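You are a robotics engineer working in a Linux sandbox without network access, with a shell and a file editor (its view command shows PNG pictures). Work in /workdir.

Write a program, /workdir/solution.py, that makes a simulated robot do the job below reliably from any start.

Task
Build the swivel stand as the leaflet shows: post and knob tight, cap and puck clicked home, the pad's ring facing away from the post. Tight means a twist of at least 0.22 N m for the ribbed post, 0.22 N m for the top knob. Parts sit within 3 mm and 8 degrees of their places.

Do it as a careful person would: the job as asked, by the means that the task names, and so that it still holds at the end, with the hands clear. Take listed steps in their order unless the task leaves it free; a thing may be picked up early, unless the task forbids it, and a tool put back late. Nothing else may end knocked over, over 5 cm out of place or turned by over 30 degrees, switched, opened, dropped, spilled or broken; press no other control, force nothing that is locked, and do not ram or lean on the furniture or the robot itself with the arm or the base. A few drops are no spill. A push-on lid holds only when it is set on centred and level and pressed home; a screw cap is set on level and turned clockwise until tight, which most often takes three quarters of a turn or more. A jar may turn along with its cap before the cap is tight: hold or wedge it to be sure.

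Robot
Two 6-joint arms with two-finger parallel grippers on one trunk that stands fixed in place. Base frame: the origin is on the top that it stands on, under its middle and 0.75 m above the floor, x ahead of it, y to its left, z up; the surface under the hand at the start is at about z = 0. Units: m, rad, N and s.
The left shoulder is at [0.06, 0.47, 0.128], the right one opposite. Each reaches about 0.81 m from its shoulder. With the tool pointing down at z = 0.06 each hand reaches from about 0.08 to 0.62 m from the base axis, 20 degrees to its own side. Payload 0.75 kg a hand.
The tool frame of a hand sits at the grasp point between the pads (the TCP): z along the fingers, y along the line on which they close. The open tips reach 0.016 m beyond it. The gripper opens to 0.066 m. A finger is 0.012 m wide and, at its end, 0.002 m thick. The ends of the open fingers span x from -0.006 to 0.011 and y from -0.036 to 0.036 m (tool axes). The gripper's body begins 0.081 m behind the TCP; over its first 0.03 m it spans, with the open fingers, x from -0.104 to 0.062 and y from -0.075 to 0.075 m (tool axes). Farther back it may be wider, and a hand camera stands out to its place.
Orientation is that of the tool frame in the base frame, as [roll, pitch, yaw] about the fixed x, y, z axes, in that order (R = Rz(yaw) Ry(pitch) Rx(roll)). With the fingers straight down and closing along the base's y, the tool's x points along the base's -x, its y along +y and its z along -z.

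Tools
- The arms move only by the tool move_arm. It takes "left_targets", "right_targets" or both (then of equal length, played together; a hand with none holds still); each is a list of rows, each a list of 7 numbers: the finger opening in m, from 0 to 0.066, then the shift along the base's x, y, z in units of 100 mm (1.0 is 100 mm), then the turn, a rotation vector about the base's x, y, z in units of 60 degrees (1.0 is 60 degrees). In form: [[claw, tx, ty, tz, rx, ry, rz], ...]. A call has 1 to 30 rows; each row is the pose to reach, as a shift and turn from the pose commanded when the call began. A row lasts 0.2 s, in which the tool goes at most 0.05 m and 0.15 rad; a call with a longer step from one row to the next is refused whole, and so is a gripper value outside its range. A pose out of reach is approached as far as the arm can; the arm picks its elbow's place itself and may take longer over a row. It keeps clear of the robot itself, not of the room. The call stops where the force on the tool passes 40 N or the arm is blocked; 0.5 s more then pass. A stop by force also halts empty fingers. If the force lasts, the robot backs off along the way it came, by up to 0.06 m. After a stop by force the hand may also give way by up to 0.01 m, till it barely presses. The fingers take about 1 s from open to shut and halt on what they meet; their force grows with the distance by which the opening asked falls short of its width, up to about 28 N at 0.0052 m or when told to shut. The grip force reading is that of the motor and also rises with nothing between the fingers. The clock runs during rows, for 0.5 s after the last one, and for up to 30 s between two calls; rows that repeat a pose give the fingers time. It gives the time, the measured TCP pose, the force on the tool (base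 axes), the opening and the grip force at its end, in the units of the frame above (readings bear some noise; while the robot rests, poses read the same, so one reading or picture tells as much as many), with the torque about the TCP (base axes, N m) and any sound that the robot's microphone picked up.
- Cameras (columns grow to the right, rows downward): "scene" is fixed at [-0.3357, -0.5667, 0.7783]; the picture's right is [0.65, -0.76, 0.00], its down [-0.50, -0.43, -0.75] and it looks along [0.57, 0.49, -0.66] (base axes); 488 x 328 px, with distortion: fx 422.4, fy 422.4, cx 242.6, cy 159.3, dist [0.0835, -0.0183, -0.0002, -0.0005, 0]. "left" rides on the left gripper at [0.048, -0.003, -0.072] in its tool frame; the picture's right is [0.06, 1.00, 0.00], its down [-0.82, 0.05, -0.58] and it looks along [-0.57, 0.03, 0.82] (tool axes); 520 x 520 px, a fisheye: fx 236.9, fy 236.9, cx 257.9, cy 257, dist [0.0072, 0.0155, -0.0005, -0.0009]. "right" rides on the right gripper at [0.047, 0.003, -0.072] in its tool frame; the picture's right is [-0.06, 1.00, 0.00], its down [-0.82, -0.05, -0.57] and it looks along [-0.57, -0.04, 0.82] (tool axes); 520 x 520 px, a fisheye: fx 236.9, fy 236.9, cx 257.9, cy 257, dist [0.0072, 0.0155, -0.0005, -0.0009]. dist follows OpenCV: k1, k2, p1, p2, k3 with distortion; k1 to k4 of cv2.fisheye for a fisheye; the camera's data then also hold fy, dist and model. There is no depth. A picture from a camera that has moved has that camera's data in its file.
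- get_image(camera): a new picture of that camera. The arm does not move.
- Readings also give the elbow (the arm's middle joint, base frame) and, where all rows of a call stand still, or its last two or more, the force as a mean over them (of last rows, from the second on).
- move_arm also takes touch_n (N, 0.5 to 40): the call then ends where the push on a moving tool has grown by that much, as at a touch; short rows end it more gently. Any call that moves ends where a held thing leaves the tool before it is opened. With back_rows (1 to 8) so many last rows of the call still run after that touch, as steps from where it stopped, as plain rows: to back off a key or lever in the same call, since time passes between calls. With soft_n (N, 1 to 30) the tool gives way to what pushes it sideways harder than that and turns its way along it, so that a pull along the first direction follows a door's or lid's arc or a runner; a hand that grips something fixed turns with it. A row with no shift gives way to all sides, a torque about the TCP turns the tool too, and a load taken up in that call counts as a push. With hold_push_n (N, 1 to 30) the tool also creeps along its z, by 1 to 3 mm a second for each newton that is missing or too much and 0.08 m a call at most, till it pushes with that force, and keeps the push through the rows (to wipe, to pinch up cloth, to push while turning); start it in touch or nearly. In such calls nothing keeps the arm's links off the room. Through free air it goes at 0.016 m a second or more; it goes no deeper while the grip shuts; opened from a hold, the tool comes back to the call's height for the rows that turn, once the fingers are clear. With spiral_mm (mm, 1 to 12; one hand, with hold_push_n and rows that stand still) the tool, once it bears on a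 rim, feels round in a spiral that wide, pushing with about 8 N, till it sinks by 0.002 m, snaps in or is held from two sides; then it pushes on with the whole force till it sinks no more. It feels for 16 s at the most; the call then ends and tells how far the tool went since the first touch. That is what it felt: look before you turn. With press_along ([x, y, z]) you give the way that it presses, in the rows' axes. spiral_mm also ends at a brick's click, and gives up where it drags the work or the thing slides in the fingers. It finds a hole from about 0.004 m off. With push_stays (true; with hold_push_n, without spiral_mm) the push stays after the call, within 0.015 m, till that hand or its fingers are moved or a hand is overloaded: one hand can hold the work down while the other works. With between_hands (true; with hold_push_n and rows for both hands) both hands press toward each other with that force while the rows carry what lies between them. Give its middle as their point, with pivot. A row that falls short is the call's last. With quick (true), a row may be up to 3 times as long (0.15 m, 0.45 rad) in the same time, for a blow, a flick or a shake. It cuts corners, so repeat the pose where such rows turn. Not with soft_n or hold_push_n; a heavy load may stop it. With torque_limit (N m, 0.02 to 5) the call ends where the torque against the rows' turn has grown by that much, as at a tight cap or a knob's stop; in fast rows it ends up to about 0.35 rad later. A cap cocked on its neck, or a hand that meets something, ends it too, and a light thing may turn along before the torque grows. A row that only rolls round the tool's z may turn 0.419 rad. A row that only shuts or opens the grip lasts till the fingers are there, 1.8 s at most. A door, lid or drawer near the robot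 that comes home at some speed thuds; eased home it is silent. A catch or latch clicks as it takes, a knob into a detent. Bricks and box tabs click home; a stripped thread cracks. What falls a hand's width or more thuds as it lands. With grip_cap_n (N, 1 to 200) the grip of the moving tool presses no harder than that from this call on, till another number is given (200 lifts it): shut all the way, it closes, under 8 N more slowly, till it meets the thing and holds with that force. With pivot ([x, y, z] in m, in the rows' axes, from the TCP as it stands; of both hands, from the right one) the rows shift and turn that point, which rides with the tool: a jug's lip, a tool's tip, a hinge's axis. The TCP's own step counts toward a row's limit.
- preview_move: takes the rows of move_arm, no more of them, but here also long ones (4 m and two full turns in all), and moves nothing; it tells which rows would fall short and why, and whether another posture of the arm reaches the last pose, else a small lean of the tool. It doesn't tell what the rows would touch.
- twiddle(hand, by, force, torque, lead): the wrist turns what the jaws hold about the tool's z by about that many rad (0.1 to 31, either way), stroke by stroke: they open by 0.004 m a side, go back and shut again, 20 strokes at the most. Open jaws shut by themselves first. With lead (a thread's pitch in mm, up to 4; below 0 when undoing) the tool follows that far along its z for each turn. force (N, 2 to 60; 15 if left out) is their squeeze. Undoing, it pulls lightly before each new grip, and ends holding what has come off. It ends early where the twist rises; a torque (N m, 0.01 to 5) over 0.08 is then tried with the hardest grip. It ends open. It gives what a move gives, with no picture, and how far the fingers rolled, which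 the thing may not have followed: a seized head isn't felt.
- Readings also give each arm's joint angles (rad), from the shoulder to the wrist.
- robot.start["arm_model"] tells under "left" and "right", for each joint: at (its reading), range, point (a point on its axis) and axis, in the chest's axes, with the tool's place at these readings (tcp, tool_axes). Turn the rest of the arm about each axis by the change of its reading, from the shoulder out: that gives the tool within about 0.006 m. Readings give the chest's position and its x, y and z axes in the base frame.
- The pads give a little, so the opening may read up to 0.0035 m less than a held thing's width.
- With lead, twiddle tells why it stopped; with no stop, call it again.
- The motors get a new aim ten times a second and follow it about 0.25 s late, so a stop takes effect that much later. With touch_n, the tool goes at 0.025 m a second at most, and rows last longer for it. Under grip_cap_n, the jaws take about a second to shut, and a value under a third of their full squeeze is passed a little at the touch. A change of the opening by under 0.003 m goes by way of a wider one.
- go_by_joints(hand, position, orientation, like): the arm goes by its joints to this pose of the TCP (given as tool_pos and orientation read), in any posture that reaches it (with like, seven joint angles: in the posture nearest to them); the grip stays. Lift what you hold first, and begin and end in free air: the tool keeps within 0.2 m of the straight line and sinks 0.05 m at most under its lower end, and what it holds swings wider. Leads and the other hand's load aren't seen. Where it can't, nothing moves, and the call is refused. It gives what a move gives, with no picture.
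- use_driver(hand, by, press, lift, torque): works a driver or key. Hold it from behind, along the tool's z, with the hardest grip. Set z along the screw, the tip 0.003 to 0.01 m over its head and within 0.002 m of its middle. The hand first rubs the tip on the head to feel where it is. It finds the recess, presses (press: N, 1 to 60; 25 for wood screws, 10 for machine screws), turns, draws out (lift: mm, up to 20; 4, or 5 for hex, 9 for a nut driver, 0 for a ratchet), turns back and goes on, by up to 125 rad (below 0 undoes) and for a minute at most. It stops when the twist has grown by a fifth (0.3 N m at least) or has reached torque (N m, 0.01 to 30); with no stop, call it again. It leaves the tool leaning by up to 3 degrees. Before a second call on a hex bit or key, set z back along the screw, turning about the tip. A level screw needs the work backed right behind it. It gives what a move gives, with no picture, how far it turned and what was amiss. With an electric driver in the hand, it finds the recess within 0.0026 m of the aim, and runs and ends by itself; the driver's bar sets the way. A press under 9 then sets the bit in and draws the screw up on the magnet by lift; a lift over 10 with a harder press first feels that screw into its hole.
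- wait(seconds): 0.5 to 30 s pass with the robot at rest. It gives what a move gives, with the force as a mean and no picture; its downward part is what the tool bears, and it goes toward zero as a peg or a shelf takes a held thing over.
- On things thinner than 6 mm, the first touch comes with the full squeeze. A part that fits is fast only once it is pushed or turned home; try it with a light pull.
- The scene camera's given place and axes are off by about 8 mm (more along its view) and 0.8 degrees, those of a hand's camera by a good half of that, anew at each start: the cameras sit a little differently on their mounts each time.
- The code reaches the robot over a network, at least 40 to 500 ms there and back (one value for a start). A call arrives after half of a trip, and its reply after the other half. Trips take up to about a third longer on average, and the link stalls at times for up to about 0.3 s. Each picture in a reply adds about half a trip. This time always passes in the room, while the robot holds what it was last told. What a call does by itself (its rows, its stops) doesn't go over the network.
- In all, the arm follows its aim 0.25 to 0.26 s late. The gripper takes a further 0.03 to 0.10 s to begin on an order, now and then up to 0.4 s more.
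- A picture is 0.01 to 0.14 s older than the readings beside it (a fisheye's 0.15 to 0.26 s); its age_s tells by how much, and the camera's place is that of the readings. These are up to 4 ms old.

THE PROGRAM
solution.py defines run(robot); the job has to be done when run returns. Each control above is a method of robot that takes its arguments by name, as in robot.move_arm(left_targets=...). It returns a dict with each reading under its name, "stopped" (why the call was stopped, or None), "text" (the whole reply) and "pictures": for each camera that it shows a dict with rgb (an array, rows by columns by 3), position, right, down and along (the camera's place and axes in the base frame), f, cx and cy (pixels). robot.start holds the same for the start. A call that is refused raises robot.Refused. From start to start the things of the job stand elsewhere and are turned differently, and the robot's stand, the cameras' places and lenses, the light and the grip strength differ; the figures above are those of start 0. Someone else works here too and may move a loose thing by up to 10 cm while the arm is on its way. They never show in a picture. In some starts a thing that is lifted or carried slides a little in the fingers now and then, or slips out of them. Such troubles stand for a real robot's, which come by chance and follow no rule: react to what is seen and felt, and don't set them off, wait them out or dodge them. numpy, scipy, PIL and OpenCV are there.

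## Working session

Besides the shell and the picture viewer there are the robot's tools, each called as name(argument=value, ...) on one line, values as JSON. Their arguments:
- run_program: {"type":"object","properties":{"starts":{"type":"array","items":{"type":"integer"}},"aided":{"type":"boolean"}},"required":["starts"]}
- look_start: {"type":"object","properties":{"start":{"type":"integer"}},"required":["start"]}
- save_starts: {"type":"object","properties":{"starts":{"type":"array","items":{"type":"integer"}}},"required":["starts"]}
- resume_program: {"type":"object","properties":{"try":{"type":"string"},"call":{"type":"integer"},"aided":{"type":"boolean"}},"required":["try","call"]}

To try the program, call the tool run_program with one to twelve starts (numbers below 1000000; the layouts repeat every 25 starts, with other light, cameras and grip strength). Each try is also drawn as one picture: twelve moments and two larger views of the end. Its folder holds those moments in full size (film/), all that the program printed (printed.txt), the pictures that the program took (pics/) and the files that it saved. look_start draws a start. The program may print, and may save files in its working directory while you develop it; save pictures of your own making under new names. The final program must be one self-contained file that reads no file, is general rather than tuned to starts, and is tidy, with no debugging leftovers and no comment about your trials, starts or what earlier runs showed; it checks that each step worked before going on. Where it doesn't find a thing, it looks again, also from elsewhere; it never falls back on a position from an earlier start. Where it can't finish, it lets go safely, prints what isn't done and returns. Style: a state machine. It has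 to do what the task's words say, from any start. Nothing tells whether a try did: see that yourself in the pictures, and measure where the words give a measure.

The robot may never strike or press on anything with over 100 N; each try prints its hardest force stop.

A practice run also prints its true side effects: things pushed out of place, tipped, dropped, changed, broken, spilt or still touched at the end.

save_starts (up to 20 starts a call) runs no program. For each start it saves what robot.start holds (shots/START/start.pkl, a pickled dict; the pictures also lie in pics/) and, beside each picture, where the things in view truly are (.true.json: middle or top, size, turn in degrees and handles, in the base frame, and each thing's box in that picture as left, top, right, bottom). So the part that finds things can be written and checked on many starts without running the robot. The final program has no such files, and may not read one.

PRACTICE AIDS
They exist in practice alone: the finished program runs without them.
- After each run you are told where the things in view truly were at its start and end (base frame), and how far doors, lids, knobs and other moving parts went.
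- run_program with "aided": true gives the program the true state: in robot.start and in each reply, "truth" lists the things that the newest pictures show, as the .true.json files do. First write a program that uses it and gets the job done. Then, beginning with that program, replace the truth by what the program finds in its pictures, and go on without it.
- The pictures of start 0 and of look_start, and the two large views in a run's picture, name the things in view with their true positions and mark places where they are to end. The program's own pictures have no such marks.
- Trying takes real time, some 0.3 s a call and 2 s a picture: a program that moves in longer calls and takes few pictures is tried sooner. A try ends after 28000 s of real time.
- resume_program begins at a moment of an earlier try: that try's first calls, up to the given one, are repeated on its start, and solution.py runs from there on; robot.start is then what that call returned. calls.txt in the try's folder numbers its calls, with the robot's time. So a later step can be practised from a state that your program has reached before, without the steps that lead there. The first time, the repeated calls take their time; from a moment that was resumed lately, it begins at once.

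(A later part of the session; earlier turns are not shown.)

```bash
cd /workdir; cat src/a_base.py src/b_shapes.py
```

```text
import itertools
import re
from dataclasses import dataclass, field, replace
from functools import cached_property, lru_cache

import cv2
import numpy as np
from scipy.optimize import linear_sum_assignment
from scipy.spatial.transform import Rotation

MM = 1e-3
DEG = np.pi / 180
HANDS = ("left", "right")
OPEN = 0.066
UP = np.array([0.0, 0.0, 1.0])
DOWN = np.diag([-1.0, 1.0, -1.0])


# ---------------------------------------------------------------- poses

def rx(a):
    c, s = np.cos(a), np.sin(a)
    return np.array([[1.0, 0, 0], [0, c, -s], [0, s, c]])


def ry(a):
    c, s = np.cos(a), np.sin(a)
    return np.array([[c, 0, s], [0, 1.0, 0], [-s, 0, c]])


def rz(a):
    c, s = np.cos(a), np.sin(a)
    return np.array([[c, -s, 0], [s, c, 0], [0, 0, 1.0]])


def turn(vector):
    return cv2.Rodrigues(np.array(vector, float))[0]


def turn_vector(R):
    return Rotation.from_matrix(R).as_rotvec()


def pose(p=(0, 0, 0), R=None):
    T = np.eye(4)
    T[:3, 3] = p
    if R is not None:
        T[:3, :3] = R
    return T


def inverse(T):
    return pose(-T[:3, 3] @ T[:3, :3], T[:3, :3].T)


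def apply(T, points):
    return np.asarray(points) @ T[:3, :3].T + T[:3, 3]


def shifted(T, shift):
    return pose(T[:3, 3] + shift, T[:3, :3])


def nudged(T, twist):
    """T shifted by twist[:3] and turned about its own origin by twist[3:], in base axes."""
    return pose(T[:3, 3] + twist[:3], turn(twist[3:]) @ T[:3, :3])


def twist_between(A, B):
    """The twist that nudges A onto B."""
    return np.r_[B[:3, 3] - A[:3, 3], turn_vector(B[:3, :3] @ A[:3, :3].T)]


def skew(v):
    return np.array([[0.0, -v[2], v[1]], [v[2], 0, -v[0]], [-v[1], v[0], 0]])


def adjoint(T):
    """Turns a twist in the frame T into one about the base's origin."""
    A = np.kron(np.eye(2), T[:3, :3])
    A[:3, 3:] = skew(T[:3, 3]) @ T[:3, :3]
    return A


def yaw_of(T):
    return np.arctan2(T[1, 0] - T[0, 1], T[0, 0] + T[1, 1])


def standing(T):
    """The upright pose on the table under T."""
    return pose(T[:3, 3] * [1, 1, 0], rz(yaw_of(T)))


def tilt_of(T):
    return np.arccos(min(1.0, abs(T[2, 2])))


def wrap(a, period=2 * np.pi):
    return (a + period / 2) % period - period / 2


def norm(v):
    return np.sqrt((np.asarray(v) ** 2).sum(-1))


def unit(v):
    return v / np.maximum(norm(v), 1e-12)[..., None]


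def cross(a, b):
    return a[..., [1, 2, 0]] * b[..., [2, 0, 1]] - a[..., [2, 0, 1]] * b[..., [1, 2, 0]]


# ---------------------------------------------------------------- kinematics

SIDE = {"left": -1.0, "right": 1.0}
SHOULDER = {"left": np.array([0.06, 0.47, 0.128]), "right": np.array([0.06, -0.47, 0.128])}
UPPER_ARM, FOREARM, WRIST_TO_TCP, ELBOW_SET = 0.30588, 0.3, 0.19974, 0.1959
JOINT_MIN = np.array([-2.9, -1.7, 0.42, -1.5, 0.4, -2.97])
JOINT_MAX = np.array([2.9, 1.17, 3.02, 1.5, 2.14, 2.97])


def joint_axes(hand, q):
    """The tool pose, and each joint's axis and a point on it."""
    s, shoulder = SIDE[hand], SHOULDER[hand]
    waist = rz(s * q[0])
    elbow = shoulder + (waist @ ry(q[1] + ELBOW_SET))[:, 2] * UPPER_ARM
    forearm = waist @ ry(q[1] + q[2]) @ rz(s * q[3])
    wrist = elbow + forearm[:, 2] * FOREARM
    R = forearm @ ry(q[4]) @ rz(s * q[5])
    axes = np.array([s * UP, waist[:, 1], waist[:, 1], s * forearm[:, 2], forearm[:, 1], s * R[:, 2]])
    return pose(wrist + R[:, 2] * WRIST_TO_TCP, R), axes, np.array([shoulder] * 2 + [elbow] + [wrist] * 3)


def forward(hand, q):
    return joint_axes(hand, q)[0]


def jacobian(hand, q):
    T, axes, points = joint_axes(hand, q)
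    return np.vstack([cross(axes, T[:3, 3] - points).T, axes.T])


def joints_for(hand, T):
    """Elbow-up joint angles; the elbow is straight where T is too far away."""
    s = SIDE[hand]
    wrist = T[:3, 3] - T[:3, 2] * WRIST_TO_TCP - SHOULDER[hand]
    heading = np.arctan2(wrist[1], wrist[0])
    span = np.clip(norm(wrist), 0.02, UPPER_ARM + FOREARM - 1e-6)
    slope = np.arctan2(norm(wrist[:2]), wrist[2])
    upper = slope - np.arccos((UPPER_ARM ** 2 + span ** 2 - FOREARM ** 2) / (2 * UPPER_ARM * span)) - ELBOW_SET
    fore = slope + np.arccos((FOREARM ** 2 + span ** 2 - UPPER_ARM ** 2) / (2 * FOREARM * span))
    M = (rz(heading) @ ry(fore)).T @ T[:3, :3]
    return np.array([s * heading, upper, fore - upper, s * np.arctan2(M[1, 2], M[0, 2]),
                     np.arccos(np.clip(M[2, 2], -1, 1)), s * np.arctan2(M[2, 1], -M[2, 0])])


def joint_margin(hand, T):
    """How far (rad) the tightest joint is from its limit; below zero T is out of reach."""
    q = joints_for(hand, T)
    return min((q - JOINT_MIN).min(), (JOINT_MAX - q).min())


# ---------------------------------------------------------------- shapes of the parts

TABLE, DARK, DARK_SIDE, WHITE, WHITE_SIDE, STEEL, STEEL_SIDE, RED, RED_SIDE, CREAM, CREAM_SIDE = range(11)
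# Colours relative to that of the table top.
COLOURS = np.array([[0.85, 0.85, 0.85], [0.45, 0.32, 0.27], [0.15, 0.13, 0.12], [1.9, 1.35, 1.1],
                    [1.0, 0.75, 0.6], [1.25, 0.89, 0.74], [0.7, 0.65, 0.62], [1.4, 0.25, 0.2],
                    [0.7, 0.15, 0.13], [1.6, 1.1, 0.85], [1.2, 0.85, 0.7]])
OCTAGON = np.array([[1, 0], [0, 1], [0.70711, 0.70711], [0.70711, -0.70711]])


@dataclass(eq=False)
class Solid:
    """A rounded rectangle (a circle if half equals corner) drawn out along z, maybe with a hole."""
    half: np.ndarray
    corner: float
    low: float
    high: float
    paint: int
    frame: np.ndarray
    hole: "Solid" = None
    outlines: str = "top foot sides"

    def moved(self, T):
        return replace(self, frame=T @ self.frame, hole=self.hole and self.hole.moved(T))

    def span(self, origin, rays):
        """Where rays (own frame) enter and leave, and whether they enter by an end face."""
        rays = np.where(abs(rays) < 1e-9, 1e-9, rays)
        a, b = (self.low - origin[2]) / rays[:, 2], (self.high - origin[2]) / rays[:, 2]
        if self.half.max() <= self.corner:
            square = rays[:, 0] ** 2 + rays[:, 1] ** 2
            middle = -(rays[:, :2] @ origin[:2]) / square
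            under = middle ** 2 - (origin[:2] @ origin[:2] - self.corner ** 2) / square
            chord = np.sign(under) * np.sqrt(abs(under))
            near, far = middle - chord, middle + chord
        else:
            reach = abs(OCTAGON) @ (self.half - self.corner) + self.corner
            speed = rays[:, :2] @ OCTAGON.T + 1e-12
            middle, chord = -(OCTAGON @ origin[:2]) / speed, reach / abs(speed)
            near, far = (middle - chord).max(1), (middle + chord).min(1)
        ends = np.minimum(a, b)
        return np.maximum(near, ends), np.minimum(far, np.maximum(a, b)), ends > near

    def cast(self, origin, rays):
        """Depth (inf for a miss) and paint of the first surface that each ray meets."""
        near, far, on_end = self.span(origin, rays)
        if self.hole:
            enter, leave, _ = self.hole.span(origin, rays)
            inside = (enter <= near + 1e-7) & (leave > near)
            on_floor = origin[2] + leave * rays[:, 2] < self.hole.low + 1e-6
            near, on_end = np.where(inside, leave + 1e-7, near), np.where(inside, on_floor, on_end)
        return np.where((near < far) & (near > 0), near, np.inf), np.where(on_end, self.paint, self.paint + 1)

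    def distance(self, points):
        """Distance of points (own frame) from the surface, below zero inside."""
        d = abs(points[:, :2]) - (self.half - self.corner)
        side = norm(np.maximum(d, 0)) + np.minimum(d.max(1), 0) - self.corner
        end = np.maximum(self.low - points[:, 2], points[:, 2] - self.high)
        return np.hypot(np.maximum(side, 0), np.maximum(end, 0)) + np.minimum(np.maximum(side, end), 0)

    def rim(self, step):
        """Points round the outline as (corner x, corner y, angle of the normal)."""
        if self.half.max() <= self.corner:
            count = int(np.clip(2 * np.pi * self.corner / step, 12, 110))
            return np.c_[np.zeros((count, 2)), np.arange(count) * 2 * np.pi / count]
        rows = []
        for k, (x, y) in enumerate(((1, 0), (0, 1), (-1, 0), (0, -1))):
            count = int(np.clip(2 * self.half[1 - k % 2] / step, 3, 30))
            rows += [(x or t, y or t, k * np.pi / 2) for t in (2 * np.arange(count) + 1) / count - 1]
        return np.array(rows)

    def marks(self, eye, step):
        """Points on the outlines seen from eye, as rim() plus (share of the height, is upright)."""
        rim, rows = self.rim(step), [np.zeros((0, 5))]
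        for name, level in (("foot", 0.0), ("top", 1.0)):
            if name in self.outlines:
                rows.append(np.c_[rim, np.full(len(rim), level), np.zeros(len(rim))])
        if "sides" in self.outlines:
            signs = np.array([[1, 1], [-1, 1], [-1, -1], [1, -1]])
            towards = signs * (self.half - self.corner) - eye[:2]
            ahead = np.arctan2(-eye[1], -eye[0])
            bearing = wrap(np.arctan2(towards[:, 1], towards[:, 0]) - ahead)
            spread = np.arcsin(np.minimum(1, self.corner / norm(towards)))
            count = int(np.clip((self.high - self.low) * norm(eye[:2]) / norm(eye) / step, 1, 16))
            for side in (1, -1):
                k = np.argmax(side * bearing + spread)
                angle = ahead + bearing[k] + side * (spread[k] + np.pi / 2)
                rows.append(np.array([(*signs[k], angle, (i + 0.5) / count, 1) for i in range(count)]))
        return np.vstack(rows)

    def points(self, marks):
        """Places and tangents of marks in the part's frame."""
        c, s = np.cos(marks[:, 2]), np.sin(marks[:, 2])
        places = np.c_[marks[:, :2] * (self.half - self.corner) + self.corner * np.c_[c, s],
                       self.low + marks[:, 3] * (self.high - self.low)]
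        tangents = np.where(marks[:, 4:] > 0, UP, np.c_[-s, c, 0 * c])
        return apply(self.frame, places), tangents @ self.frame[:3, :3].T


def box(half, corner, low, high, paint, at=(0, 0), yaw=0, hole=None, outlines="top foot sides", frame=None):
    """A solid from sizes in mm and degrees; hole is (half, corner, floor)."""
    frame = pose((at[0] * MM, at[1] * MM, 0), rz(yaw * DEG)) if frame is None else frame
    if hole:
        hole = box(*hole, high, paint, frame=frame, outlines="top foot" if hole[2] <= 0 else "top")
    return Solid(np.array(half) * MM, corner * MM, low * MM, high * MM, paint, frame, hole, outlines)


def disc(radius, low, high, paint, bore=None, floor=None, **more):
    hole = bore and ((bore, bore), bore, low if floor is None else floor)
    return box((radius, radius), radius, low, high, paint, hole=hole, **more)


POCKETS = [38.2 * rz(a * DEG)[:2, 0] for a in (45, 135, 225, 315)]
ROUND_PIN, SQUARE_PIN, LINK_PIN = np.array([36.0, 42.0]), np.array([44.3, -36.0]), np.array([-89.3, 0.0])
SHAPES = {
    "plate": [disc(65.9, 0, 4.2, DARK), disc(61.5, 4.2, 7.6, DARK, outlines="top"),
              disc(10.7, 7.6, 44.8, DARK), disc(3.2, 44.8, 59.4, STEEL)]
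             + [disc(16.3, 7.6, 10.8, DARK, bore=15.1, at=at, outlines="top") for at in POCKETS],
    "slug": [disc(13.65, 0.2, 13, STEEL)],
    "cover": [disc(65.4, 0, 19.6, DARK), disc(20.0, 24, 33.8, DARK, bore=11.5, outlines="top")],
    "trim": [disc(21.0, 0.5, 7.2, STEEL, bore=11.4)],
    "post": [disc(19.4, 0, 39.5, DARK), disc(8.8, 39.5, 71.6, STEEL), disc(3.3, 71.6, 85.4, STEEL)],
    "glide": [disc(19.5, 0.2, 7.25, WHITE, bore=9.35)],
    "collar": [disc(23.8, 0, 17.25, DARK, bore=9.35), disc(4.0, 9.1, 21.8, STEEL, at=ROUND_PIN),
               box((4.9, 4.9), 0.5, 9.1, 24, STEEL, at=SQUARE_PIN), disc(2.7, 24, 32.5, STEEL, at=SQUARE_PIN)]
              + [disc(10.9, 0, 9.1, DARK, at=at) for at in (ROUND_PIN, SQUARE_PIN)]
              + [box((17, 7.9), 0, 0, 9.1, DARK, at=0.65 * at, yaw=np.arctan2(at[1], at[0]) / DEG)
                 for at in (ROUND_PIN, SQUARE_PIN)],
    "knob": [disc(19.0, 0, 17.3, DARK), disc(12.15, 17, 19.75, STEEL, outlines="top")],
    "cradle": [disc(17.85, 16.9, 25.2, DARK, bore=14.0, floor=21.5), disc(10.5, 0, 16.9, DARK)],
    "link": [box((10.7, 10.6), 7.8, 0, 15.3, DARK, hole=((5.15, 5.15), 0, 0)),
             box((44.5, 8.65), 1, 0.4, 15.1, DARK, at=(-54.8, 0)),
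             box((4.5, 4.4), 0.5, 15.1, 26, STEEL, at=LINK_PIN)],
    "puck": [disc(13.9, 0, 11.3, WHITE)],
    "cap": [disc(8.8, 0, 10.1, RED)],
    "socket": [box((15.9, 9.95), 3.3, 0, 35.75, DARK, hole=((6.85, 4.9), 0, 14))],
    "pad": [box((42.2, 50.4), 9.5, -3.75, 3.75, DARK, frame=pose((0, 0, 0.0722), rx(np.pi / 2))),
            disc(23.3, 3.7, 3.9, WHITE, bore=19.4, frame=pose((0, 0, 0.076), rx(np.pi / 2)), outlines="top"),
            box((4.9, 3.1), 0, 10, 22, DARK), box((3.3, 1.2), 0, 0.4, 10, DARK)],
    "holder": [box((49.5, 21.5), 0, 0, 3, CREAM), box((32, 8.5), 0, 3, 27, CREAM, outlines="")],
    "leaflet": [box((94, 210), 0, 0, 3, CREAM),
                box((2, 210), 0, 0, 303, CREAM, frame=pose((-0.09, 0, 0), ry(28.5 * DEG)), outlines="")],
}
```

```bash
cd /workdir; cat src/c_vision.py
```

```text
# ---------------------------------------------------------------- hand cameras

# Corners of a finger's outline in the tool frame, for the finger at +y with the gripper shut.
FINGER = np.array([[19.58, 27.51, -41.62], [8.69, 0.2, 16.09], [-1.31, -0.14, 15.26], [-30.49, 8.08, -63.94],
                   [-18.64, 7.22, -45.38], [-20.05, 8.39, -74.71]]) * MM
FINGER_EDGES = ((0, 1, 0.4, 0.95, 16), (1, 2, 0.15, 0.85, 6), (2, 3, 0.03, 0.85, 20), (4, 5, 0.5, 0.85, 6))
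FINGER_COVER = np.array([[11.5, -1.5, 18], [-2, -1.7, 16], [-30, 6, -64], [-20, 6, -75], [20, 80, -75],
                         [33, 80, -38], [25, 19, -33]]) * MM


@dataclass(eq=False)
class Body:
    """A rigid thing: its solids, and its pose on its parent (the table, another body or an arm)."""
    kind: str
    solids: list
    local: np.ndarray
    parent: object = None
    slot: slice = None
    missed: bool = False

    def rests_on(self, other):
        """Whether it is the other body or is carried by it."""
        return self is other or isinstance(self.parent, Body) and self.parent.rests_on(other)

    @property
    def T(self):
        return self.parent.T @ self.local if self.parent else self.local

    @cached_property
    def corners(self):
        return corners(self.solids)

    def effect(self):
        return adjoint(self.T)

    def correct(self, step):
        self.local = self.local @ pose(step[:3], turn(step[3:]))


class Lens:
    """A fisheye lens."""

    def __init__(self, picture):
        self.f, self.centre = picture["f"], np.array([picture["cx"], picture["cy"]])
        self.angle = np.linspace(0, 2.0, 801)
        self.radius = self.f * self.angle * np.polyval([*picture["dist"][::-1], 1], self.angle ** 2)

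    def project(self, points):
        off_axis = np.maximum(norm(points[..., :2]), 1e-12)
        radius = np.interp(np.arctan2(off_axis, points[..., 2]), self.angle, self.radius)
        return self.centre + points[..., :2] * (radius / off_axis)[..., None]

    def rays(self, pixels):
        offset = pixels - self.centre
        angle = np.interp(norm(offset), self.radius, self.angle)[..., None]
        return np.concatenate([unit(offset) * np.sin(angle), np.cos(angle)], -1)


def sample(image, pixels, how=cv2.INTER_LINEAR):
    """The image's values at pixels of any array shape."""
    flat = pixels.reshape(-1, 2).astype(np.float32)
    grid = np.zeros((len(flat) // 256 + 1, 256, 2), np.float32)
    grid.reshape(-1, 2)[:len(flat)] = flat
    values = cv2.remap(image, grid, None, how).reshape(-1, *image.shape[2:])
    return values[:len(flat)].reshape(*pixels.shape[:-1], *image.shape[2:])


def finger_points(corners, opening, side):
    return (corners + [0, opening / 2, 0]) * [1, side, 1]


def find_mount(picture, given, opening):
    """The camera's true pose in the tool frame, from where the fingers' outlines lie in its picture."""
    lens, blue = Lens(picture), picture["rgb"][..., 2].astype(np.float32)
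    points, tangents = [], []
    for side in (1, -1):
        corners = finger_points(FINGER, opening, side)
        for a, b, first, last, count in FINGER_EDGES:
            points += [corners[a] + t * (corners[b] - corners[a]) for t in np.linspace(first, last, count)]
            tangents += [side * (corners[b] - corners[a])] * count
    points, tangents = np.array(points), np.array(tangents)

    def outline(twist, shift=0.0):
        return lens.project(apply(inverse(nudged(given, twist)), points + shift))

    twist, prior = np.zeros(6), np.diag(1 / np.repeat([4 * MM, 0.006], 3) ** 2)
    outward = unit(outline(twist, 1e-3 * tangents) - outline(twist))[:, ::-1] * [-1, 1]
    shifts = np.array(list(itertools.product(np.arange(-14, 15) * MM, repeat=3)))
    pixels, soft = outline(twist, -shifts[:, None]), cv2.GaussianBlur(np.minimum(blue, 120), (0, 0), 2)
    twist[:3] = shifts[(sample(soft, pixels + 3 * outward) - sample(soft, pixels - 3 * outward)).sum(1).argmax()]
    sharp = cv2.GaussianBlur(blue, (0, 0), 0.7)
    for reach in (10, 6, 3, 2):
        track = outline(twist)[:, None] + np.arange(-reach, reach + 0.01, 0.25)[:, None] * outward[:, None]
        slope = sample(sharp, track + 0.75 * outward[:, None]) - sample(sharp, track - 0.75 * outward[:, None])
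        found = track[np.arange(len(track)), slope.argmax(1)]
        for _ in range(6):
            errors = ((outline(twist) - found) * outward).sum(1) / 0.4
            J = np.array([((outline(twist + d) - outline(twist)) * outward).sum(1) / 0.4e-6 for d in np.eye(6) * 1e-6])
            weighted = J * (slope.max(1) > 20) / (1 + errors ** 2)
            twist = twist - np.linalg.solve(weighted @ J.T + prior, weighted @ errors + prior @ twist)
    return nudged(given, twist)


def free_view(lens, mount, opening, shape):
    """Which pixels of a hand's camera show the room and not the hand itself."""
    rows, columns = np.indices(shape)
    off_centre = np.hypot(columns - lens.centre[0], rows - lens.centre[1]) / lens.f
    free = ((off_centre < 1.135) & (rows < 455)).astype(np.uint8)
    free[:3] = free[:, :3] = free[:, -3:] = 0
    for side in (1, -1):
        corners = apply(inverse(mount), finger_points(FINGER_COVER, opening, side))
        outline = np.linspace(corners, np.roll(corners, -1, 0), 12, axis=1).reshape(-1, 3)
        cv2.fillPoly(free, [lens.project(outline).round().astype(np.int32)], 0)
    return free


class Photo:
    """A hand camera's picture, in colours relative to the table's, and where it is free of the hands."""

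    def __init__(self, rgb, arm):
        self.arm, self.q, self.lens = arm, arm.q, arm.lens
        self.rgb = rgb  # DEV
        self.free = free_view(arm.lens, arm.mount, arm.width, rgb.shape[:2])
        seen = rgb[::3, ::3][self.free[::3, ::3] > 0].astype(np.float32)
        blue = seen[(seen[:, 2] > 1.25 * seen[:, 0]) & (seen[:, 1] > 1.15 * seen[:, 0]) & (seen[:, 2] > 80)]
        table = np.percentile(blue, 60, axis=0) if len(blue) > 50 else (110, 155, 185)
        self.grey_ratio = float(table[2] / table[0])
        self.colour = cv2.GaussianBlur(rgb.astype(np.float32) / np.float32(table), (0, 0), 0.6)

    @property
    def camera(self):
        return self.arm.true_pose(self.q) @ self.arm.mount

    @cached_property
    def clutter(self):
        """How surely (0 to 1) each pixel shows something other than the bare table."""
        red, _, blue = cv2.split(self.colour)
        bare = ((red < 1.2 * blue) & (red > 0.7 * blue) & (blue > 0.6) & (self.free > 0)).astype(np.float32)
        weight = cv2.blur(bare, (61, 61))
        red, blue = (c * (weight + 0.02) / (cv2.blur(c * bare, (61, 61)) + 0.02) for c in (red, blue))
        greyness = (red / (blue + 0.01) - 1) / (self.grey_ratio - 1)
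        return np.clip(np.maximum((greyness - 0.2) / 0.25, (0.56 - blue) / 0.14), 0, 1)

    def blank_out(self, points):
        """Leave out what a convex thing with these points covers."""
        sights = unit(apply(inverse(self.camera), points))
        pixels = self.lens.project(sights[sights[:, 2] > 0.1]).round().astype(np.int32)
        if len(pixels) > 2:
            outline = [cv2.convexHull(pixels)]
            cv2.polylines(cv2.fillPoly(self.free, outline, 0), outline, True, 0, 3)

    def shows(self, pixels):
        return sample(self.free, pixels, cv2.INTER_NEAREST) > 0


def cast(bodies, origin, rays):
    """Depth, paint and solid number of what each ray meets first among the bodies."""
    depth, paint, number = np.full(len(rays), np.inf), np.zeros(len(rays), int), np.zeros(len(rays), int)
    for k, (body, solid) in enumerate(((b, s) for b in bodies for s in b.solids), 1):
        T = body.T @ solid.frame
        middle = T[:3, 3] + T[:3, 2] * (solid.low + solid.high) / 2 - origin
        bound = solid.half @ solid.half + (solid.high - solid.low) ** 2 / 4
        near = np.flatnonzero((rays @ middle) ** 2 > middle @ middle - bound)
        if len(near):
            d, p = solid.cast((origin - T[:3, 3]) @ T[:3, :3], rays[near] @ T[:3, :3])
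            first = d < depth[near]
            depth[near[first]], paint[near[first]], number[near[first]] = d[first], p[first], k
    return depth, paint, number


@dataclass
class Edges:
    """Points of a body's outline, each with the plane through the camera in which it was seen."""
    points: np.ndarray
    planes: np.ndarray
    weights: np.ndarray
    expected: float
    codes: np.ndarray = None  # DEV

    def errors(self, camera, T):
        """In pixels."""
        return (unit(apply(inverse(camera) @ T, self.points)) * self.planes).sum(1)

    def matched(self, camera, T, within):
        """The weight of the points within so many pixels; close up, where bevels show, more is allowed."""
        nearness = np.maximum(1, 0.15 / norm(apply(inverse(camera) @ T, self.points)))
        return self.weights @ (abs(self.errors(camera, T)) < within * nearness)

    def normal_equations(self, camera, T, scale):
        """Robust least squares for a twist of the body; scale is the error (pixels) still trusted."""
        levers = self.points @ T[:3, :3].T
        sights = levers + T[:3, 3] - camera[:3, 3]
        pull = self.planes @ camera[:3, :3].T / norm(sights)[:, None]
        errors = (sights * pull).sum(1)
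        J = np.hstack([pull, cross(levers, pull)])
        weighted = J.T * (self.weights / (1 + (errors / scale) ** 2) ** 2 / max(scale, 0.8) ** 2)
        return weighted @ J, weighted @ errors

    def bias(self, camera, T, focal):
        """Covariance of the error in the pose that blur and glare cause, however many points there are."""
        points = apply(T, self.points)
        sight, radius = points.mean(0) - camera[:3, 3], norm(points - points.mean(0)).mean() + MM
        pixel = norm(sight) / focal
        C = np.diag(np.repeat([0.2 * pixel, 0.3 * pixel / radius], 3) ** 2)
        C[:3, :3] += np.outer(sight, sight) * (0.4 * pixel / radius) ** 2
        return C


def agreement(views, bodies, within=1.0, least=10.0):
    """The share of the bodies' outline that was seen where it is expected; nan if too little is in view.
    Views are the edges found in each of some photos."""
    matched = [sum(edges[body].matched(photo.camera, body.T, within) for body in bodies) for photo, edges in views.items()]
    expected = np.array([sum(edges[body].expected for body in bodies) for edges in views.values()])
    if expected.sum() < least:
        return np.nan
    return np.sqrt(expected) @ (matched / np.maximum(expected, 6.0)) / (np.sqrt(expected).sum() + 1e-9)


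def find_edges(photo, wanted, bodies, reach):
    """Look for the outlines of the wanted bodies up to reach pixels from where they are expected."""
    camera = photo.camera
    eye, lens, rows = camera[:3, 3], photo.lens, []
    codes = []  # DEV
    for k, body in enumerate(wanted):
        seen_from = inverse(camera) @ body.T
        for solid in body.solids:
            local_eye = apply(inverse(body.T @ solid.frame), eye)
            for shape in filter(None, (solid, solid.hole)):
                marks = shape.marks(local_eye, 3.5 * norm(local_eye - UP * solid.high) / lens.f)
                places, tangents = shape.points(marks)
                rows.append(np.c_[places, apply(seen_from, places), tangents @ seen_from[:3, :3].T,
                                  np.full(len(marks), k)])
                codes.append(np.c_[marks, np.full((len(marks), 2), [body.solids.index(solid), shape is not solid])])  # DEV
    rows = np.vstack(rows)
    codes = np.vstack(codes)[photo.shows(lens.project(rows[:, 3:6]))]  # DEV
    rows = rows[photo.shows(lens.project(rows[:, 3:6]))]
    pixels = lens.project(rows[:, 3:6])
    along = unit(lens.project(rows[:, 3:6] + 1e-4 * rows[:, 6:9]) - pixels)
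    across = along[:, ::-1] * [1, -1]

    flanks = lens.rays(np.vstack([pixels - 0.7 * across, pixels + 0.7 * across])) @ camera[:3, :3].T
    depth, paint, number = (a.reshape(2, -1) for a in cast(bodies, eye, flanks))
    distance = norm(rows[:, 3:6])
    keep = (paint[0] != paint[1]) & (depth.min(0) > distance * 0.96 - 2 * MM) & (depth.min(0) < distance + 4 * MM)
    keep |= (number[0] != number[1]) & (abs(depth.min(0) - distance) < 2 * MM) & (depth.max(0) > distance + 1.5 * MM)
    shade = np.where(depth[0] < depth[1], -0.1, 0.1)[keep, None]
    rows, pixels, along, across, paint = rows[keep], pixels[keep], along[keep], across[keep], paint[:, keep]
    codes = codes[keep]  # DEV
    contrast = np.where((paint[0] == paint[1])[:, None], shade, COLOURS[paint[1]] - COLOURS[paint[0]])
    worth = np.clip(norm(contrast) / 0.8, 0.25, 1) * np.where(paint.sum(0) == STEEL_SIDE + TABLE, 0.3, 1)

    offsets = np.arange(-reach - 1, reach + 1.01, 0.5)
    track = pixels[:, None] + offsets[:, None] * across[:, None]
    profile = sum(sample(photo.colour, track + d * along[:, None], cv2.INTER_CUBIC) for d in (-1, 0, 1)) / 3
    slope = profile[:, 2:] - profile[:, :-2]
    strength = norm(slope)
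    # A shadow may turn the contrast round within one paint, and leave only the hue to tell a thing from the table.
    either_way = 0.7 * np.equal(*(paint + 1) // 2)[:, None]
    hue = (np.sign(paint[1]) - np.sign(paint[0]))[:, None] * (slope @ (0.7, 0, -0.7))
    right_way = np.clip(2.5 * np.maximum((slope * unit(contrast)[:, None]).sum(2), hue) / (strength + 1e-9), either_way, 1)
    before, at, after = strength[:, :-2], strength[:, 1:-1], strength[:, 2:]
    merit = (np.sqrt(at) * right_way[:, 1:-1] * np.exp(-0.7 * (offsets[2:-2] / reach) ** 2)
             * ((at >= before) & (at > after) & (at > 0.012) & photo.shows(track[:, 2:-2])))
    best = np.arange(len(rows)), merit.argmax(1)
    bend = np.minimum(before[best] - 2 * at[best] + after[best], -1e-9)
    offset = offsets[2:-2][best[1]] + np.clip(0.25 * (before[best] - after[best]) / bend, -0.5, 0.5)
    found = pixels + offset[:, None] * across
    planes = cross(lens.rays(found - along / 2), lens.rays(found + along / 2))
    planes /= (planes * lens.rays(found + across)).sum(1)[:, None]
    weights = worth * np.minimum(1, at[best] / (0.06 * worth + 0.01)) * (merit[best] > 0)

    edges = {}
    for k, body in enumerate(wanted):
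        own = rows[:, 9] == k
        hit = own & (weights > 0)
        edges[body] = Edges(rows[hit, :3], planes[hit], weights[hit], worth[own].sum())
        edges[body].codes = codes[hit]  # DEV
    return edges
```

```bash
cd /workdir; cat src/d_arm.py src/e_world.py
```

```text
# ---------------------------------------------------------------- arms

SLACK = np.array([4.0, 12.5, 6, 3, 3.5, 6]) * 1e-3
STIFFNESS = np.array([120.0, 210, 190, 25, 50, 20])
SHOULDER_ONLY = np.eye(6)[1]
TOUCH = 8.5
ROW_SHIFT, ROW_TURN, ROW_ROLL, MAX_ROWS = 0.046, 0.138, 0.38, 30


class Setback(Exception):
    """A step did not go as planned; the state machine looks again and tries anew."""


def camera_pose(picture):
    u, _, v = np.linalg.svd(np.stack([picture["right"], picture["down"], picture["along"]], 1))
    return pose(picture["position"], u @ v)


class Arm:
    """One arm: its readings, the errors between them and the truth, and the play that friction causes."""
    kind, parent, anchored, hover = "arm", None, False, 0.0

    def __init__(self, robot, hand, sounds):
        self.robot, self.hand, self.sounds, self.slot = robot, hand, sounds, None
        self.offsets, self.drift, self.base = np.zeros(6), np.zeros(6), np.eye(4)
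        self.read(robot.start)
        picture = robot.start["pictures"][hand]
        self.mount = find_mount(picture, inverse(forward(hand, self.q)) @ camera_pose(picture), self.width)
        self.lens = Lens(picture)
        self.view = free_view(self.lens, self.mount, OPEN, picture["rgb"].shape[:2])
        self.aim, self.opening = self.q.copy(), OPEN
        self.bias, self.slack = np.zeros(6), SLACK.copy()

    # ---- from readings to the truth

    def true_pose(self, q):
        return self.base @ forward(self.hand, q + self.offsets + self.drift)

    def joints(self, T):
        """The joint readings at which the tool truly is at T."""
        return joints_for(self.hand, inverse(self.base) @ T) - self.offsets - self.drift

    def margin(self, T):
        """How far (rad) the tightest joint is from its limit; below zero T is out of reach."""
        q = self.joints(T)
        return min((q - JOINT_MIN).min(), (JOINT_MAX - q).min())

    def effect(self, q=None):
        _, axes, points = joint_axes(self.hand, (self.q if q is None else q) + self.offsets + self.drift)
        joints = adjoint(self.base) @ np.vstack([cross(points, axes).T, axes.T])
        return np.hstack([joints, joints, adjoint(self.base @ pose(SHOULDER[self.hand]))])

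    def correct(self, step):
        shoulder = SHOULDER[self.hand]
        self.offsets, self.drift = self.offsets + step[:6], self.drift + step[6:12]
        self.base = self.base @ pose(shoulder + step[12:15], turn(step[15:])) @ pose(-shoulder)
        self.T = self.true_pose(self.q)

    def listen(self, reply):
        self.sounds.extend(re.findall("snap|pop", str(reply.get("heard"))))

    def read(self, reply):
        R = Rotation.from_euler("xyz", reply[f"{self.hand}_orientation"]).as_matrix()
        self.reply, self.width = reply, reply[f"{self.hand}_grip_width"]
        self.listen(reply)
        self.q = joints_for(self.hand, pose(reply[f"{self.hand}_tool_pos"], R))
        self.T = self.true_pose(self.q)

    def photograph(self):
        reply = self.robot.get_image(camera=self.hand)
        self.listen(reply)
        return Photo(reply["pictures"][self.hand]["rgb"], self)

    # ---- moving

    def timed(self, aims, pace):
        """Rows of joint angles along a polyline of aims, eased at both ends."""
        aims = np.vstack([self.aim, aims])
        poses = [forward(self.hand, aim) for aim in aims]
        steps = np.array([twist_between(a, b) for a, b in zip(poses, poses[1:])])
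        times = np.r_[0, np.cumsum(np.maximum(norm(steps[:, :3]) / ROW_SHIFT, norm(steps[:, 3:]) / ROW_TURN) + 1e-9)]
        speeds = np.ones(1)
        while speeds.sum() * 0.2 * pace < times[-1]:
            ramp = np.arange(len(speeds) + 1)
            speeds = np.minimum(1 + 2 * np.minimum(ramp, ramp[::-1]), 5)
        marks = np.cumsum(speeds) / speeds.sum() * times[-1]
        return list(np.stack([np.interp(marks, times, column) for column in aims.T], 1))

    def play(self, rows):
        for first in range(0, len(rows), MAX_ROWS):
            start, part = forward(self.hand, self.aim), rows[first:first + MAX_ROWS]
            twists = np.array([twist_between(start, forward(self.hand, aim)) for aim in part])
            targets = np.c_[np.full(len(part), self.opening), twists[:, :3] * 10, twists[:, 3:] / (60 * DEG)]
            self.read(self.robot.move_arm(**{f"{self.hand}_targets": targets.tolist()}))
            self.aim = part[-1].copy()
            if self.reply["stopped"] or f"{self.hand} hand out of reach" in self.reply["text"]:
                self.aim, self.anchored = self.q + self.bias, False
                raise Setback(f"the {self.hand} arm {self.reply['stopped'] or 'fell short'}")

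    def follow(self, path, pace=1.0, free=True):
        """Take the joints through the path, each led by its friction. In free air that lead is then learnt
        from where they got to, and taken off again so that they don't creep."""
        start, place, aim, aims = self.q, self.q, self.aim, []
        heading = np.zeros(6)
        for q in path:
            moves = abs(q - place) > (1e-6 if q is path[-1] else 0.003)
            heading = np.where(moves, np.sign(q - place), heading)
            lead = self.bias + heading * self.slack
            if not aims:
                aims.append(np.where(moves, place + lead, aim))
            place, aim = np.where(moves, q, place), np.where(moves, q + lead, aim)
            aims.append(aim)
        self.play(self.timed(aims, pace) + ([aim, aim, aim - heading * self.slack] if free else [aim]))
        if free and self.reply[f"{self.hand}_force"][2] > TOUCH:
            raise Setback(f"the {self.hand} hand rests on something")
        if free:
            surprise, long_way = (place - self.q) * abs(heading), min(1.0, abs(self.q - start).max() / 0.3)
            self.bias += surprise * (0.4 + 0.6 * long_way)
            self.slack = np.clip(self.slack + heading * surprise * 0.4 * (1 - long_way), 0.3 * SLACK, 2.2 * SLACK)

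    def line(self, q, T):
        """Joint angles along the way from the posture q to the pose T: straight but for the even turning of the
        waist and the wrist."""
        goal, even = self.joints(T), np.array([1, 0, 0, 0, 0, 1])
        ends = [self.true_pose(end * (1 - even)) for end in (q, goal)]
        twist, way = twist_between(*ends), goal - q
        count = int(max(norm(twist[:3]) / 0.02, norm(twist[3:]) / 0.1, abs(way[0]) / 0.05, abs(way[5]) / 0.15)) + 1
        return [self.joints(nudged(ends[0], share * twist)) + even * (q + share * way)
                for share in np.arange(1, count + 1) / count]

    def go(self, *poses, pace=1.0, free=True):
        path = [self.q]
        for T in poses:
            path += self.line(path[-1], T)
        self.follow(path[1:], pace, free)

    def trim(self, q, T, point, level, exact=()):
        """The joint steps from q that bring a point of the tool to its place at T. Each joint that moves
        lands a little off, so as few as will do are moved."""
        now = self.true_pose(q)
        here = pose(apply(now, point), now[:3, :3])
        weights = 1 / np.array([0.2 * MM, 0.2 * MM, level, 0.008, 0.008, 0.008])
        J = weights[:, None] * (adjoint(pose(-here[:3, 3])) @ self.effect(q)[:, :6])
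        error = weights * twist_between(here, pose(apply(T, point), T[:3, :3]))
        loaded = np.clip((self.aim - self.q - self.bias) / self.slack, -1, 1)
        rough, choices = np.isin(range(6), exact, invert=True), []
        for used in itertools.product((0, 1), repeat=6):
            if any(used * rough):
                step = np.linalg.lstsq(J * used, error, rcond=1e-9)[0] * used
                scatter = used * rough * norm(J.T) * (0.5e-3 + 0.06 * self.slack * abs(np.sign(step) - loaded))
                choices.append((norm(J @ step - error) ** 2 + norm(scatter) ** 2, step))
        return min(choices, key=lambda choice: choice[0])[1]

    def is_at(self, q, T, point, within, level):
        now = self.true_pose(q)
        error = apply(now, point) - apply(T, point)
        return norm(error[:2]) < within and abs(error[2]) < level and norm(twist_between(now, T)[3:]) < 0.02

    def settle(self, T, point, within, level):
        for _ in range(6):
            if self.is_at(self.q, T, point, within, level):
                return
            self.follow([self.q + self.trim(self.q, T, point, level * 0.2 * MM / within)])

    def swung(self, q, point, height):
        """The posture in which the shoulder alone has brought a point of the tool to that height."""
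        for _ in range(3):
            place = apply(self.true_pose(q), point)
            q = q + SHOULDER_ONLY * (place[2] - height) / norm(place[:2] - SHOULDER[self.hand][:2])
        return q

    def approach(self, T, point, height):
        """Go straight to that height above T, on the arc along which the shoulder swings down to it."""
        self.go(self.true_pose(self.swung(self.joints(T), point, apply(T, point)[2] + height)), pace=0.4)

    def swing_down(self, point, height):
        """Lower by one joint, so that the way is the same however friction delays it."""
        self.follow([self.swung(self.q, point, height)], pace=0.15, free=False)

    def swing_on(self, point, height):
        """Carry on a swing down; as the joint is already led by its friction, the way is exact."""
        aim = self.aim + self.swung(self.q, point, height) - self.q
        self.play(self.timed([aim], 0.15) + [aim])

    def swing_up(self, point, height):
        for _ in range(5):
            if apply(self.T, point)[2] < height:
                self.follow([self.swung(self.q, point, height + 3 * MM)], pace=0.3)

    def line_up(self, T, point, within):
        """Trim the other joints until a swing of the shoulder will bring the point to its place at T."""
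        level = apply(T, point)[2]
        for attempt in range(8):
            self.swing_up(point, level + 2 * MM)
            q = self.swung(self.q, point, level)
            if self.is_at(q, T, point, within * (1 + attempt / 6), MM):
                return
            step = self.trim(q, T, point, 0.2 * MM, exact=[1]) * (1 - SHOULDER_ONLY)
            sink = apply(self.T, point)[2] - apply(self.true_pose(self.q + step), point)[2]
            if abs(sink) > 8 * MM or abs(step).max() > 0.05:
                self.approach(T, point, 7 * MM)
            else:
                self.swing_up(point, level + MM + sink)
                self.follow([self.q + step])

    def press(self, force):
        """Push straight down on what the hand rests on, with about that force and no other load."""
        roll = self.aim[5]
        aim = self.q + self.bias - jacobian(self.hand, self.q + self.offsets)[2] * force / STIFFNESS
        self.play(self.timed([np.r_[aim[:5], roll if force else aim[5]]], 0.3))

    def sink(self, depth):
        """Go down by that much, or until a touch."""
        rows = [[self.opening, 0, 0, -10 * way, 0, 0, 0] for way in np.linspace(0, depth, MAX_ROWS)]
        self.read(self.robot.move_arm(**{f"{self.hand}_targets": rows}, touch_n=TOUCH))
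        self.aim = self.q + self.bias

    @property
    def roll(self):
        """The wrist's angle, clockwise from above."""
        return SIDE[self.hand] * self.aim[5]

    def roll_to(self, angle, pace=1.0):
        """Turn the wrist alone; gives the torque (N m) that then holds it back."""
        count = int(abs(angle - self.roll) / (ROW_ROLL * pace)) + 1
        self.play(np.linspace(self.aim, np.r_[self.aim[:5], SIDE[self.hand] * angle], count + 1)[1:])
        return self.reply[f"{self.hand}_torque"][2]

    def open_to(self, opening):
        self.opening = float(np.clip(opening, 0, OPEN))
        self.play([self.aim] * 2)

    def anchor(self):
        """Command the present pose outright, so that the aim is known exactly."""
        T = forward(self.hand, self.aim)
        self.read(self.robot.go_by_joints(hand=self.hand, position=T[:3, 3].tolist(),
                                          orientation=Rotation.from_matrix(T[:3, :3]).as_euler("xyz").tolist(),
                                          like=np.insert(self.aim, 2, 0).tolist()))
        self.anchored = True


# ---------------------------------------------------------------- what is known of the scene

TABLE_LOW, TABLE_HIGH = np.array([-0.05, -0.60]), np.array([0.71, 0.61])
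DRIFT = np.array([1.0, 1.2, 1.2, 2.5, 2.5, 2.5]) * 1e-3
ARM_PRIOR = np.r_[0.012, 0.012, 0.012, 0.045, 0.03, 0.035, DRIFT, [6 * MM] * 3, 0.004, 0.004, 0]
PINCH = np.array([3.0, 0, 11]) * MM
# How a part may have moved in the fingers between two looks, in the tool's axes.
SLIP = np.array([0.6 * MM, 0.15 * MM, 0.6 * MM, 0.3 * DEG, 1.5 * DEG, 0.3 * DEG])
SEEN = 0.4
SCENERY = ("leaflet", "holder")
FIXTURES = ((np.zeros(2), 0.06), (SHOULDER["left"][:2], 0.10), (SHOULDER["right"][:2], 0.10))


def spread(sideways, yaw=0.0, height=0.0, tilt=0.0):
    """Standard deviations of a pose, from mm and degrees."""
    return np.r_[np.array([sideways, sideways, height]) * MM, np.array([tilt, tilt, yaw]) * DEG]


def covariance(node, sigma):
    """Of a node's unknowns. A body's spread is given in its parent's axes, a held one's about the finger tips."""
    axes = np.eye(len(sigma))
    if isinstance(node, Body):
        axes = adjoint(inverse(node.local) @ pose(PINCH if isinstance(node.parent, Arm) else node.local[:3, 3]))
    return axes @ np.diag(sigma ** 2) @ axes.T


def strayed(body):
    """Poses on its parent to which a body may have moved a short way, and the spread about each."""
    if isinstance(body.parent, Arm):
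        slips = [(0, 0, a) for a in (0, 10, -10, 20, -20)] + [(4, 0, 0), (-4, 0, 0), (0, 4, 0), (0, -4, 0)]
        moves = [pose(PINCH + np.array([x, 0, z]) * MM, ry(a * DEG)) @ pose(-PINCH) for x, z, a in slips]
        return [move @ body.local for move in moves], 4 * SLIP
    if not body.parent:
        shifts = itertools.product((-8 * MM, 0, 8 * MM), (-8 * MM, 0, 8 * MM), [0])
        return [shifted(body.local, shift) for shift in shifts], spread(5, 8)
    if body.kind == "collar":
        return [body.local @ pose(R=rz(a * DEG)) for a in range(0, 360, 10)], spread(0.7, 6, 1, 1)
    if body.kind in ("pad", "link"):
        lean = rx if body.kind == "pad" else ry
        return [body.local @ pose(R=lean(a * DEG)) for a in (0, 3, -3, 7, -7)], spread(0.7, 2, 2, 2)
    return [], None


def on_free_table(points):
    inside = ((points[..., :2] > TABLE_LOW) & (points[..., :2] < TABLE_HIGH)).all(-1)
    return inside & np.all([norm(points[..., :2] - middle) > radius for middle, radius in FIXTURES], axis=0)


def ground(camera, rays, height):
    """Where rays of the camera meet a level plane."""
    rays = rays @ camera[:3, :3].T
    return camera[:3, 3] + rays * ((height - camera[2, 3]) / np.minimum(rays[..., 2:], -0.05))


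def small_blobs(photo):
    """Rays to the middles of the small things that stand free on the table, and their likely heights."""
    count, labels, stats, middles = cv2.connectedComponentsWithStats((photo.clutter > 0.5).astype(np.uint8))
    cut = np.bincount(labels[cv2.erode(photo.free, np.ones((5, 5), np.uint8)) == 0], minlength=count) > 0
    camera, rays = photo.camera, photo.lens.rays(middles)
    places = ground(camera, rays, 7 * MM)
    distance = norm(places - camera[:3, 3])
    size = stats[:, 2:4].max(1) * distance / photo.lens.f
    dark = np.bincount(labels.ravel(), photo.colour[..., 0].ravel()) < 0.85 * stats[:, 4]
    good = (~cut & (size > 0.016) & (size < 0.058) & (stats[:, 4] > 0.4 * stats[:, 2] * stats[:, 3])
            & (distance < 1.8 * camera[2, 3]) & on_free_table(places))
    return rays[good], np.where(dark, 15 * MM, 9 * MM)[good, None]


class World:
    """The bodies, and one Kalman filter over their poses and the arms' errors."""

    def __init__(self, arms):
        self.arms, self.bodies, self.nodes, self.P, self.last_view = arms, [], [], np.zeros((0, 0)), {}
        for arm in arms:
            self.reset(arm, ARM_PRIOR)

    def reset(self, node, sigma):
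        if node not in self.nodes:
            node.slot = slice(len(self.P), len(self.P) + len(sigma))
            self.nodes, self.P = self.nodes + [node], np.pad(self.P, (0, len(sigma)))
        self.P[node.slot], self.P[:, node.slot] = 0, 0
        self.loosen(node, sigma)

    def loosen(self, node, sigma):
        self.P[node.slot, node.slot] += covariance(node, sigma)

    def group(self, body):
        return [other for other in self.bodies if other.rests_on(body)]

    def lumped(self, body):
        """The body and what it carries, as one."""
        return Body(body.kind, [s.moved(inverse(body.T) @ b.T) for b in self.group(body) for s in b.solids], body.T)

    def without(self, bodies):
        return [other for other in self.bodies if not any(other.rests_on(body) for body in bodies)]

    def put(self, body, parent, local, sigma):
        body.parent, body.local, body.missed = parent, local, False
        if body not in self.bodies:
            self.bodies.append(body)
        self.reset(body, sigma)

    def missed(self):
        return [body for body in self.bodies if body.missed]

    def lose(self, body):
        """The body is to be sought on the table; till it is found, the hands keep clear of where it was."""
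        self.put(body, None, standing(body.T) if isinstance(body.parent, Arm) else body.T, spread(4, 4))
        body.missed = True

    def effect(self, node, *posture):
        """The twist of a node, about the base's origin, for each of the filter's unknowns."""
        J = self.effect(node.parent) if node.parent else np.zeros((6, len(self.P)))
        J[:, node.slot] = node.effect(*posture)
        return J

    def correct(self, step):
        for node in self.nodes:
            node.correct(step[node.slot])

    def step(self, H, g, gone):
        """One Gauss-Newton step of an update that has already gone some way from the prior."""
        step = -np.linalg.solve(np.eye(len(g)) + self.P @ H, self.P @ g + gone)
        self.correct(step)
        return gone + step

    def calibrate(self, photos):
        """Find the arms' errors roughly, so that blobs seen in several photos fall on the same spots."""
        blobs = [small_blobs(photo) for photo in photos]
        source = np.repeat(np.arange(len(photos)), [len(rays) for rays, _ in blobs])
        gone = np.zeros(len(self.P))
        for scale in np.geomspace(30 * MM, 5 * MM, 24):
            places, J = [], []
            for photo, (rays, heights) in zip(photos, blobs):
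                camera, effect = photo.camera, self.effect(photo.arm, photo.q)
                for place in ground(camera, rays, heights):
                    sight = place - camera[:3, 3]
                    places.append(place[:2])
                    J.append(np.c_[np.eye(2), -sight[:2] / sight[2]] @ np.c_[np.eye(3), -skew(place)] @ effect)
            places, J = np.array(places), np.array(J)
            pairs = (source[:, None] != source) / (1 + (norm(places[:, None] - places) / scale) ** 2) ** 3
            pairs /= np.sqrt(np.outer(1 + pairs.sum(1), 1 + pairs.sum(1))) * (scale / 7) ** 2
            coupling = np.diag(pairs.sum(1)) - pairs
            H = sum(J[:, k].T @ coupling @ J[:, k] for k in (0, 1))
            gone = self.step(H, sum(J[:, k].T @ coupling @ places[:, k] for k in (0, 1)), gone)
        self.P = np.linalg.solve(np.eye(len(H)) + self.P @ H / 16, self.P)

    def forget(self, slot, kept, C):
        """Keep only a share of what is known of some unknowns, whose covariance is C when nothing is."""
        self.P[slot] *= kept
        self.P[:, slot] *= kept
        self.P[slot, slot] += C * (1 - kept ** 2)

    def wander(self, photo):
        """The part of an arm's error that hangs on its posture is forgotten as the arm moves on."""
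        arm = photo.arm
        kept = 0.97 * np.exp(-norm(photo.q - self.last_view.get(arm, np.inf)) / 0.4)
        self.forget(slice(arm.slot.start + 6, arm.slot.start + 12), kept, np.diag(DRIFT ** 2))
        arm.correct(np.r_[np.zeros(6), (kept - 1) * arm.drift, np.zeros(6)])
        self.last_view[arm] = photo.q

    def rattle(self, body, seat, play, kept=0.8):
        """The body may have moved within its play about its seat."""
        self.forget(body.slot, kept, covariance(body, play))
        body.local = nudged(seat, kept * twist_between(seat, body.local))

    def align(self, photos, doubtful):
        """Move everything onto the edges of the bodies not in doubt; gives the way gone, its weight and the views."""
        gone, present = np.zeros(len(self.P)), self.without(self.missed())
        for reach in (8, 4, 2):
            views = {photo: find_edges(photo, present, present, reach) for photo in photos}
            for _ in range(3):
                H, g = self.evidence(views, self.without(doubtful + self.missed()), reach / 2)
                gone = self.step(H, g, gone)
        return gone, H, views

    def absorb(self, photos, guesses=None):
        """Update everything from photos of one moment; gives the agreement of each body together with what it
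        carries. Guesses are further poses to try for bodies that don't look as expected."""
        for photo in photos:
            self.wander(photo)
        gone, H, views = self.align(photos, [])
        present = [body for body in self.without(self.missed()) if body.kind not in SCENERY]
        guesses = {body: strayed(body) for body in present} | (guesses or {})
        suspects = [body for body in present if guesses[body][0] and agreement(views, self.group(body)) < 0.58]
        if suspects:
            self.correct(-gone)
            gone = self.align(photos, suspects)[0]
            absent = [body for body in suspects if self.refit(photos, body, *guesses[body]) < 0.3]
            self.correct(-gone)
            gone, H, views = self.align(photos, absent)
        self.P = np.linalg.solve(np.eye(len(H)) + self.P @ H, self.P)
        self.P = (self.P + self.P.T) / 2
        seen = {body: agreement(views, self.group(body)) for body in present}
        for body in present:
            body.missed = not body.parent and agreement(views, self.group(body), least=20) < 0.25
        trace_photo(views, seen)  # DEV
        return {body: seen.get(body, 0.0) for body in self.bodies}

    def refit(self, photos, body, starts, sigma):
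        """Fit a body and what it carries to the photos from each start, and move it if one of them does clearly
        better than its present pose. Gives the best agreement."""
        group, present, fits = self.group(body), body.local, []
        near = [other for other in self.without(self.missed()) if norm(other.T[:2, 3] - body.T[:2, 3]) < 0.15]
        for start in [present] + starts:
            body.local = start
            prior = self.P[body.slot, body.slot] if start is present else covariance(body, sigma)
            gone = np.zeros(6)
            for reach in (10, 5, 2):
                views = {photo: find_edges(photo, group, near, reach) for photo in photos}
                for _ in range(2):
                    H, g = self.evidence(views, group, reach / 2)
                    step = -np.linalg.solve(np.eye(6) + prior @ H[body.slot, body.slot], prior @ g[body.slot] + gone)
                    body.correct(step)
                    gone += step
            tipped = norm(twist_between(present, body.local)[3:]) * isinstance(body.parent, Arm)
            fits.append((agreement(views, group, least=0) - 0.4 * tipped, body.local))
        score, best = max(fits, key=lambda fit: fit[0])
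        body.local = present
        if score < max(SEEN, fits[0][0]) + 0.12:
            return fits[0][0]
        note("      refit", body.kind, fits[0][0], score, twist_between(present, best) * 1e3)  # DEV
        self.put(body, body.parent, best, sigma / 2)
        return score

    def evidence(self, views, bodies, scale):
        H, g = np.zeros_like(self.P), np.zeros(len(self.P))
        for photo, edges in views.items():
            camera, camera_effect = photo.camera, self.effect(photo.arm, photo.q)
            for body in bodies:
                outline, T = edges[body], body.T
                if len(outline.points) > 5:
                    A = adjoint(pose(-T[:3, 3])) @ (self.effect(body) - camera_effect)
                    own_H, own_g = outline.normal_equations(camera, T, scale)
                    soften = np.linalg.inv(np.eye(6) + own_H @ outline.bias(camera, T, photo.lens.f))
                    H, g = H + A.T @ soften @ own_H @ A, g + A.T @ soften @ own_g
        return H, g
```

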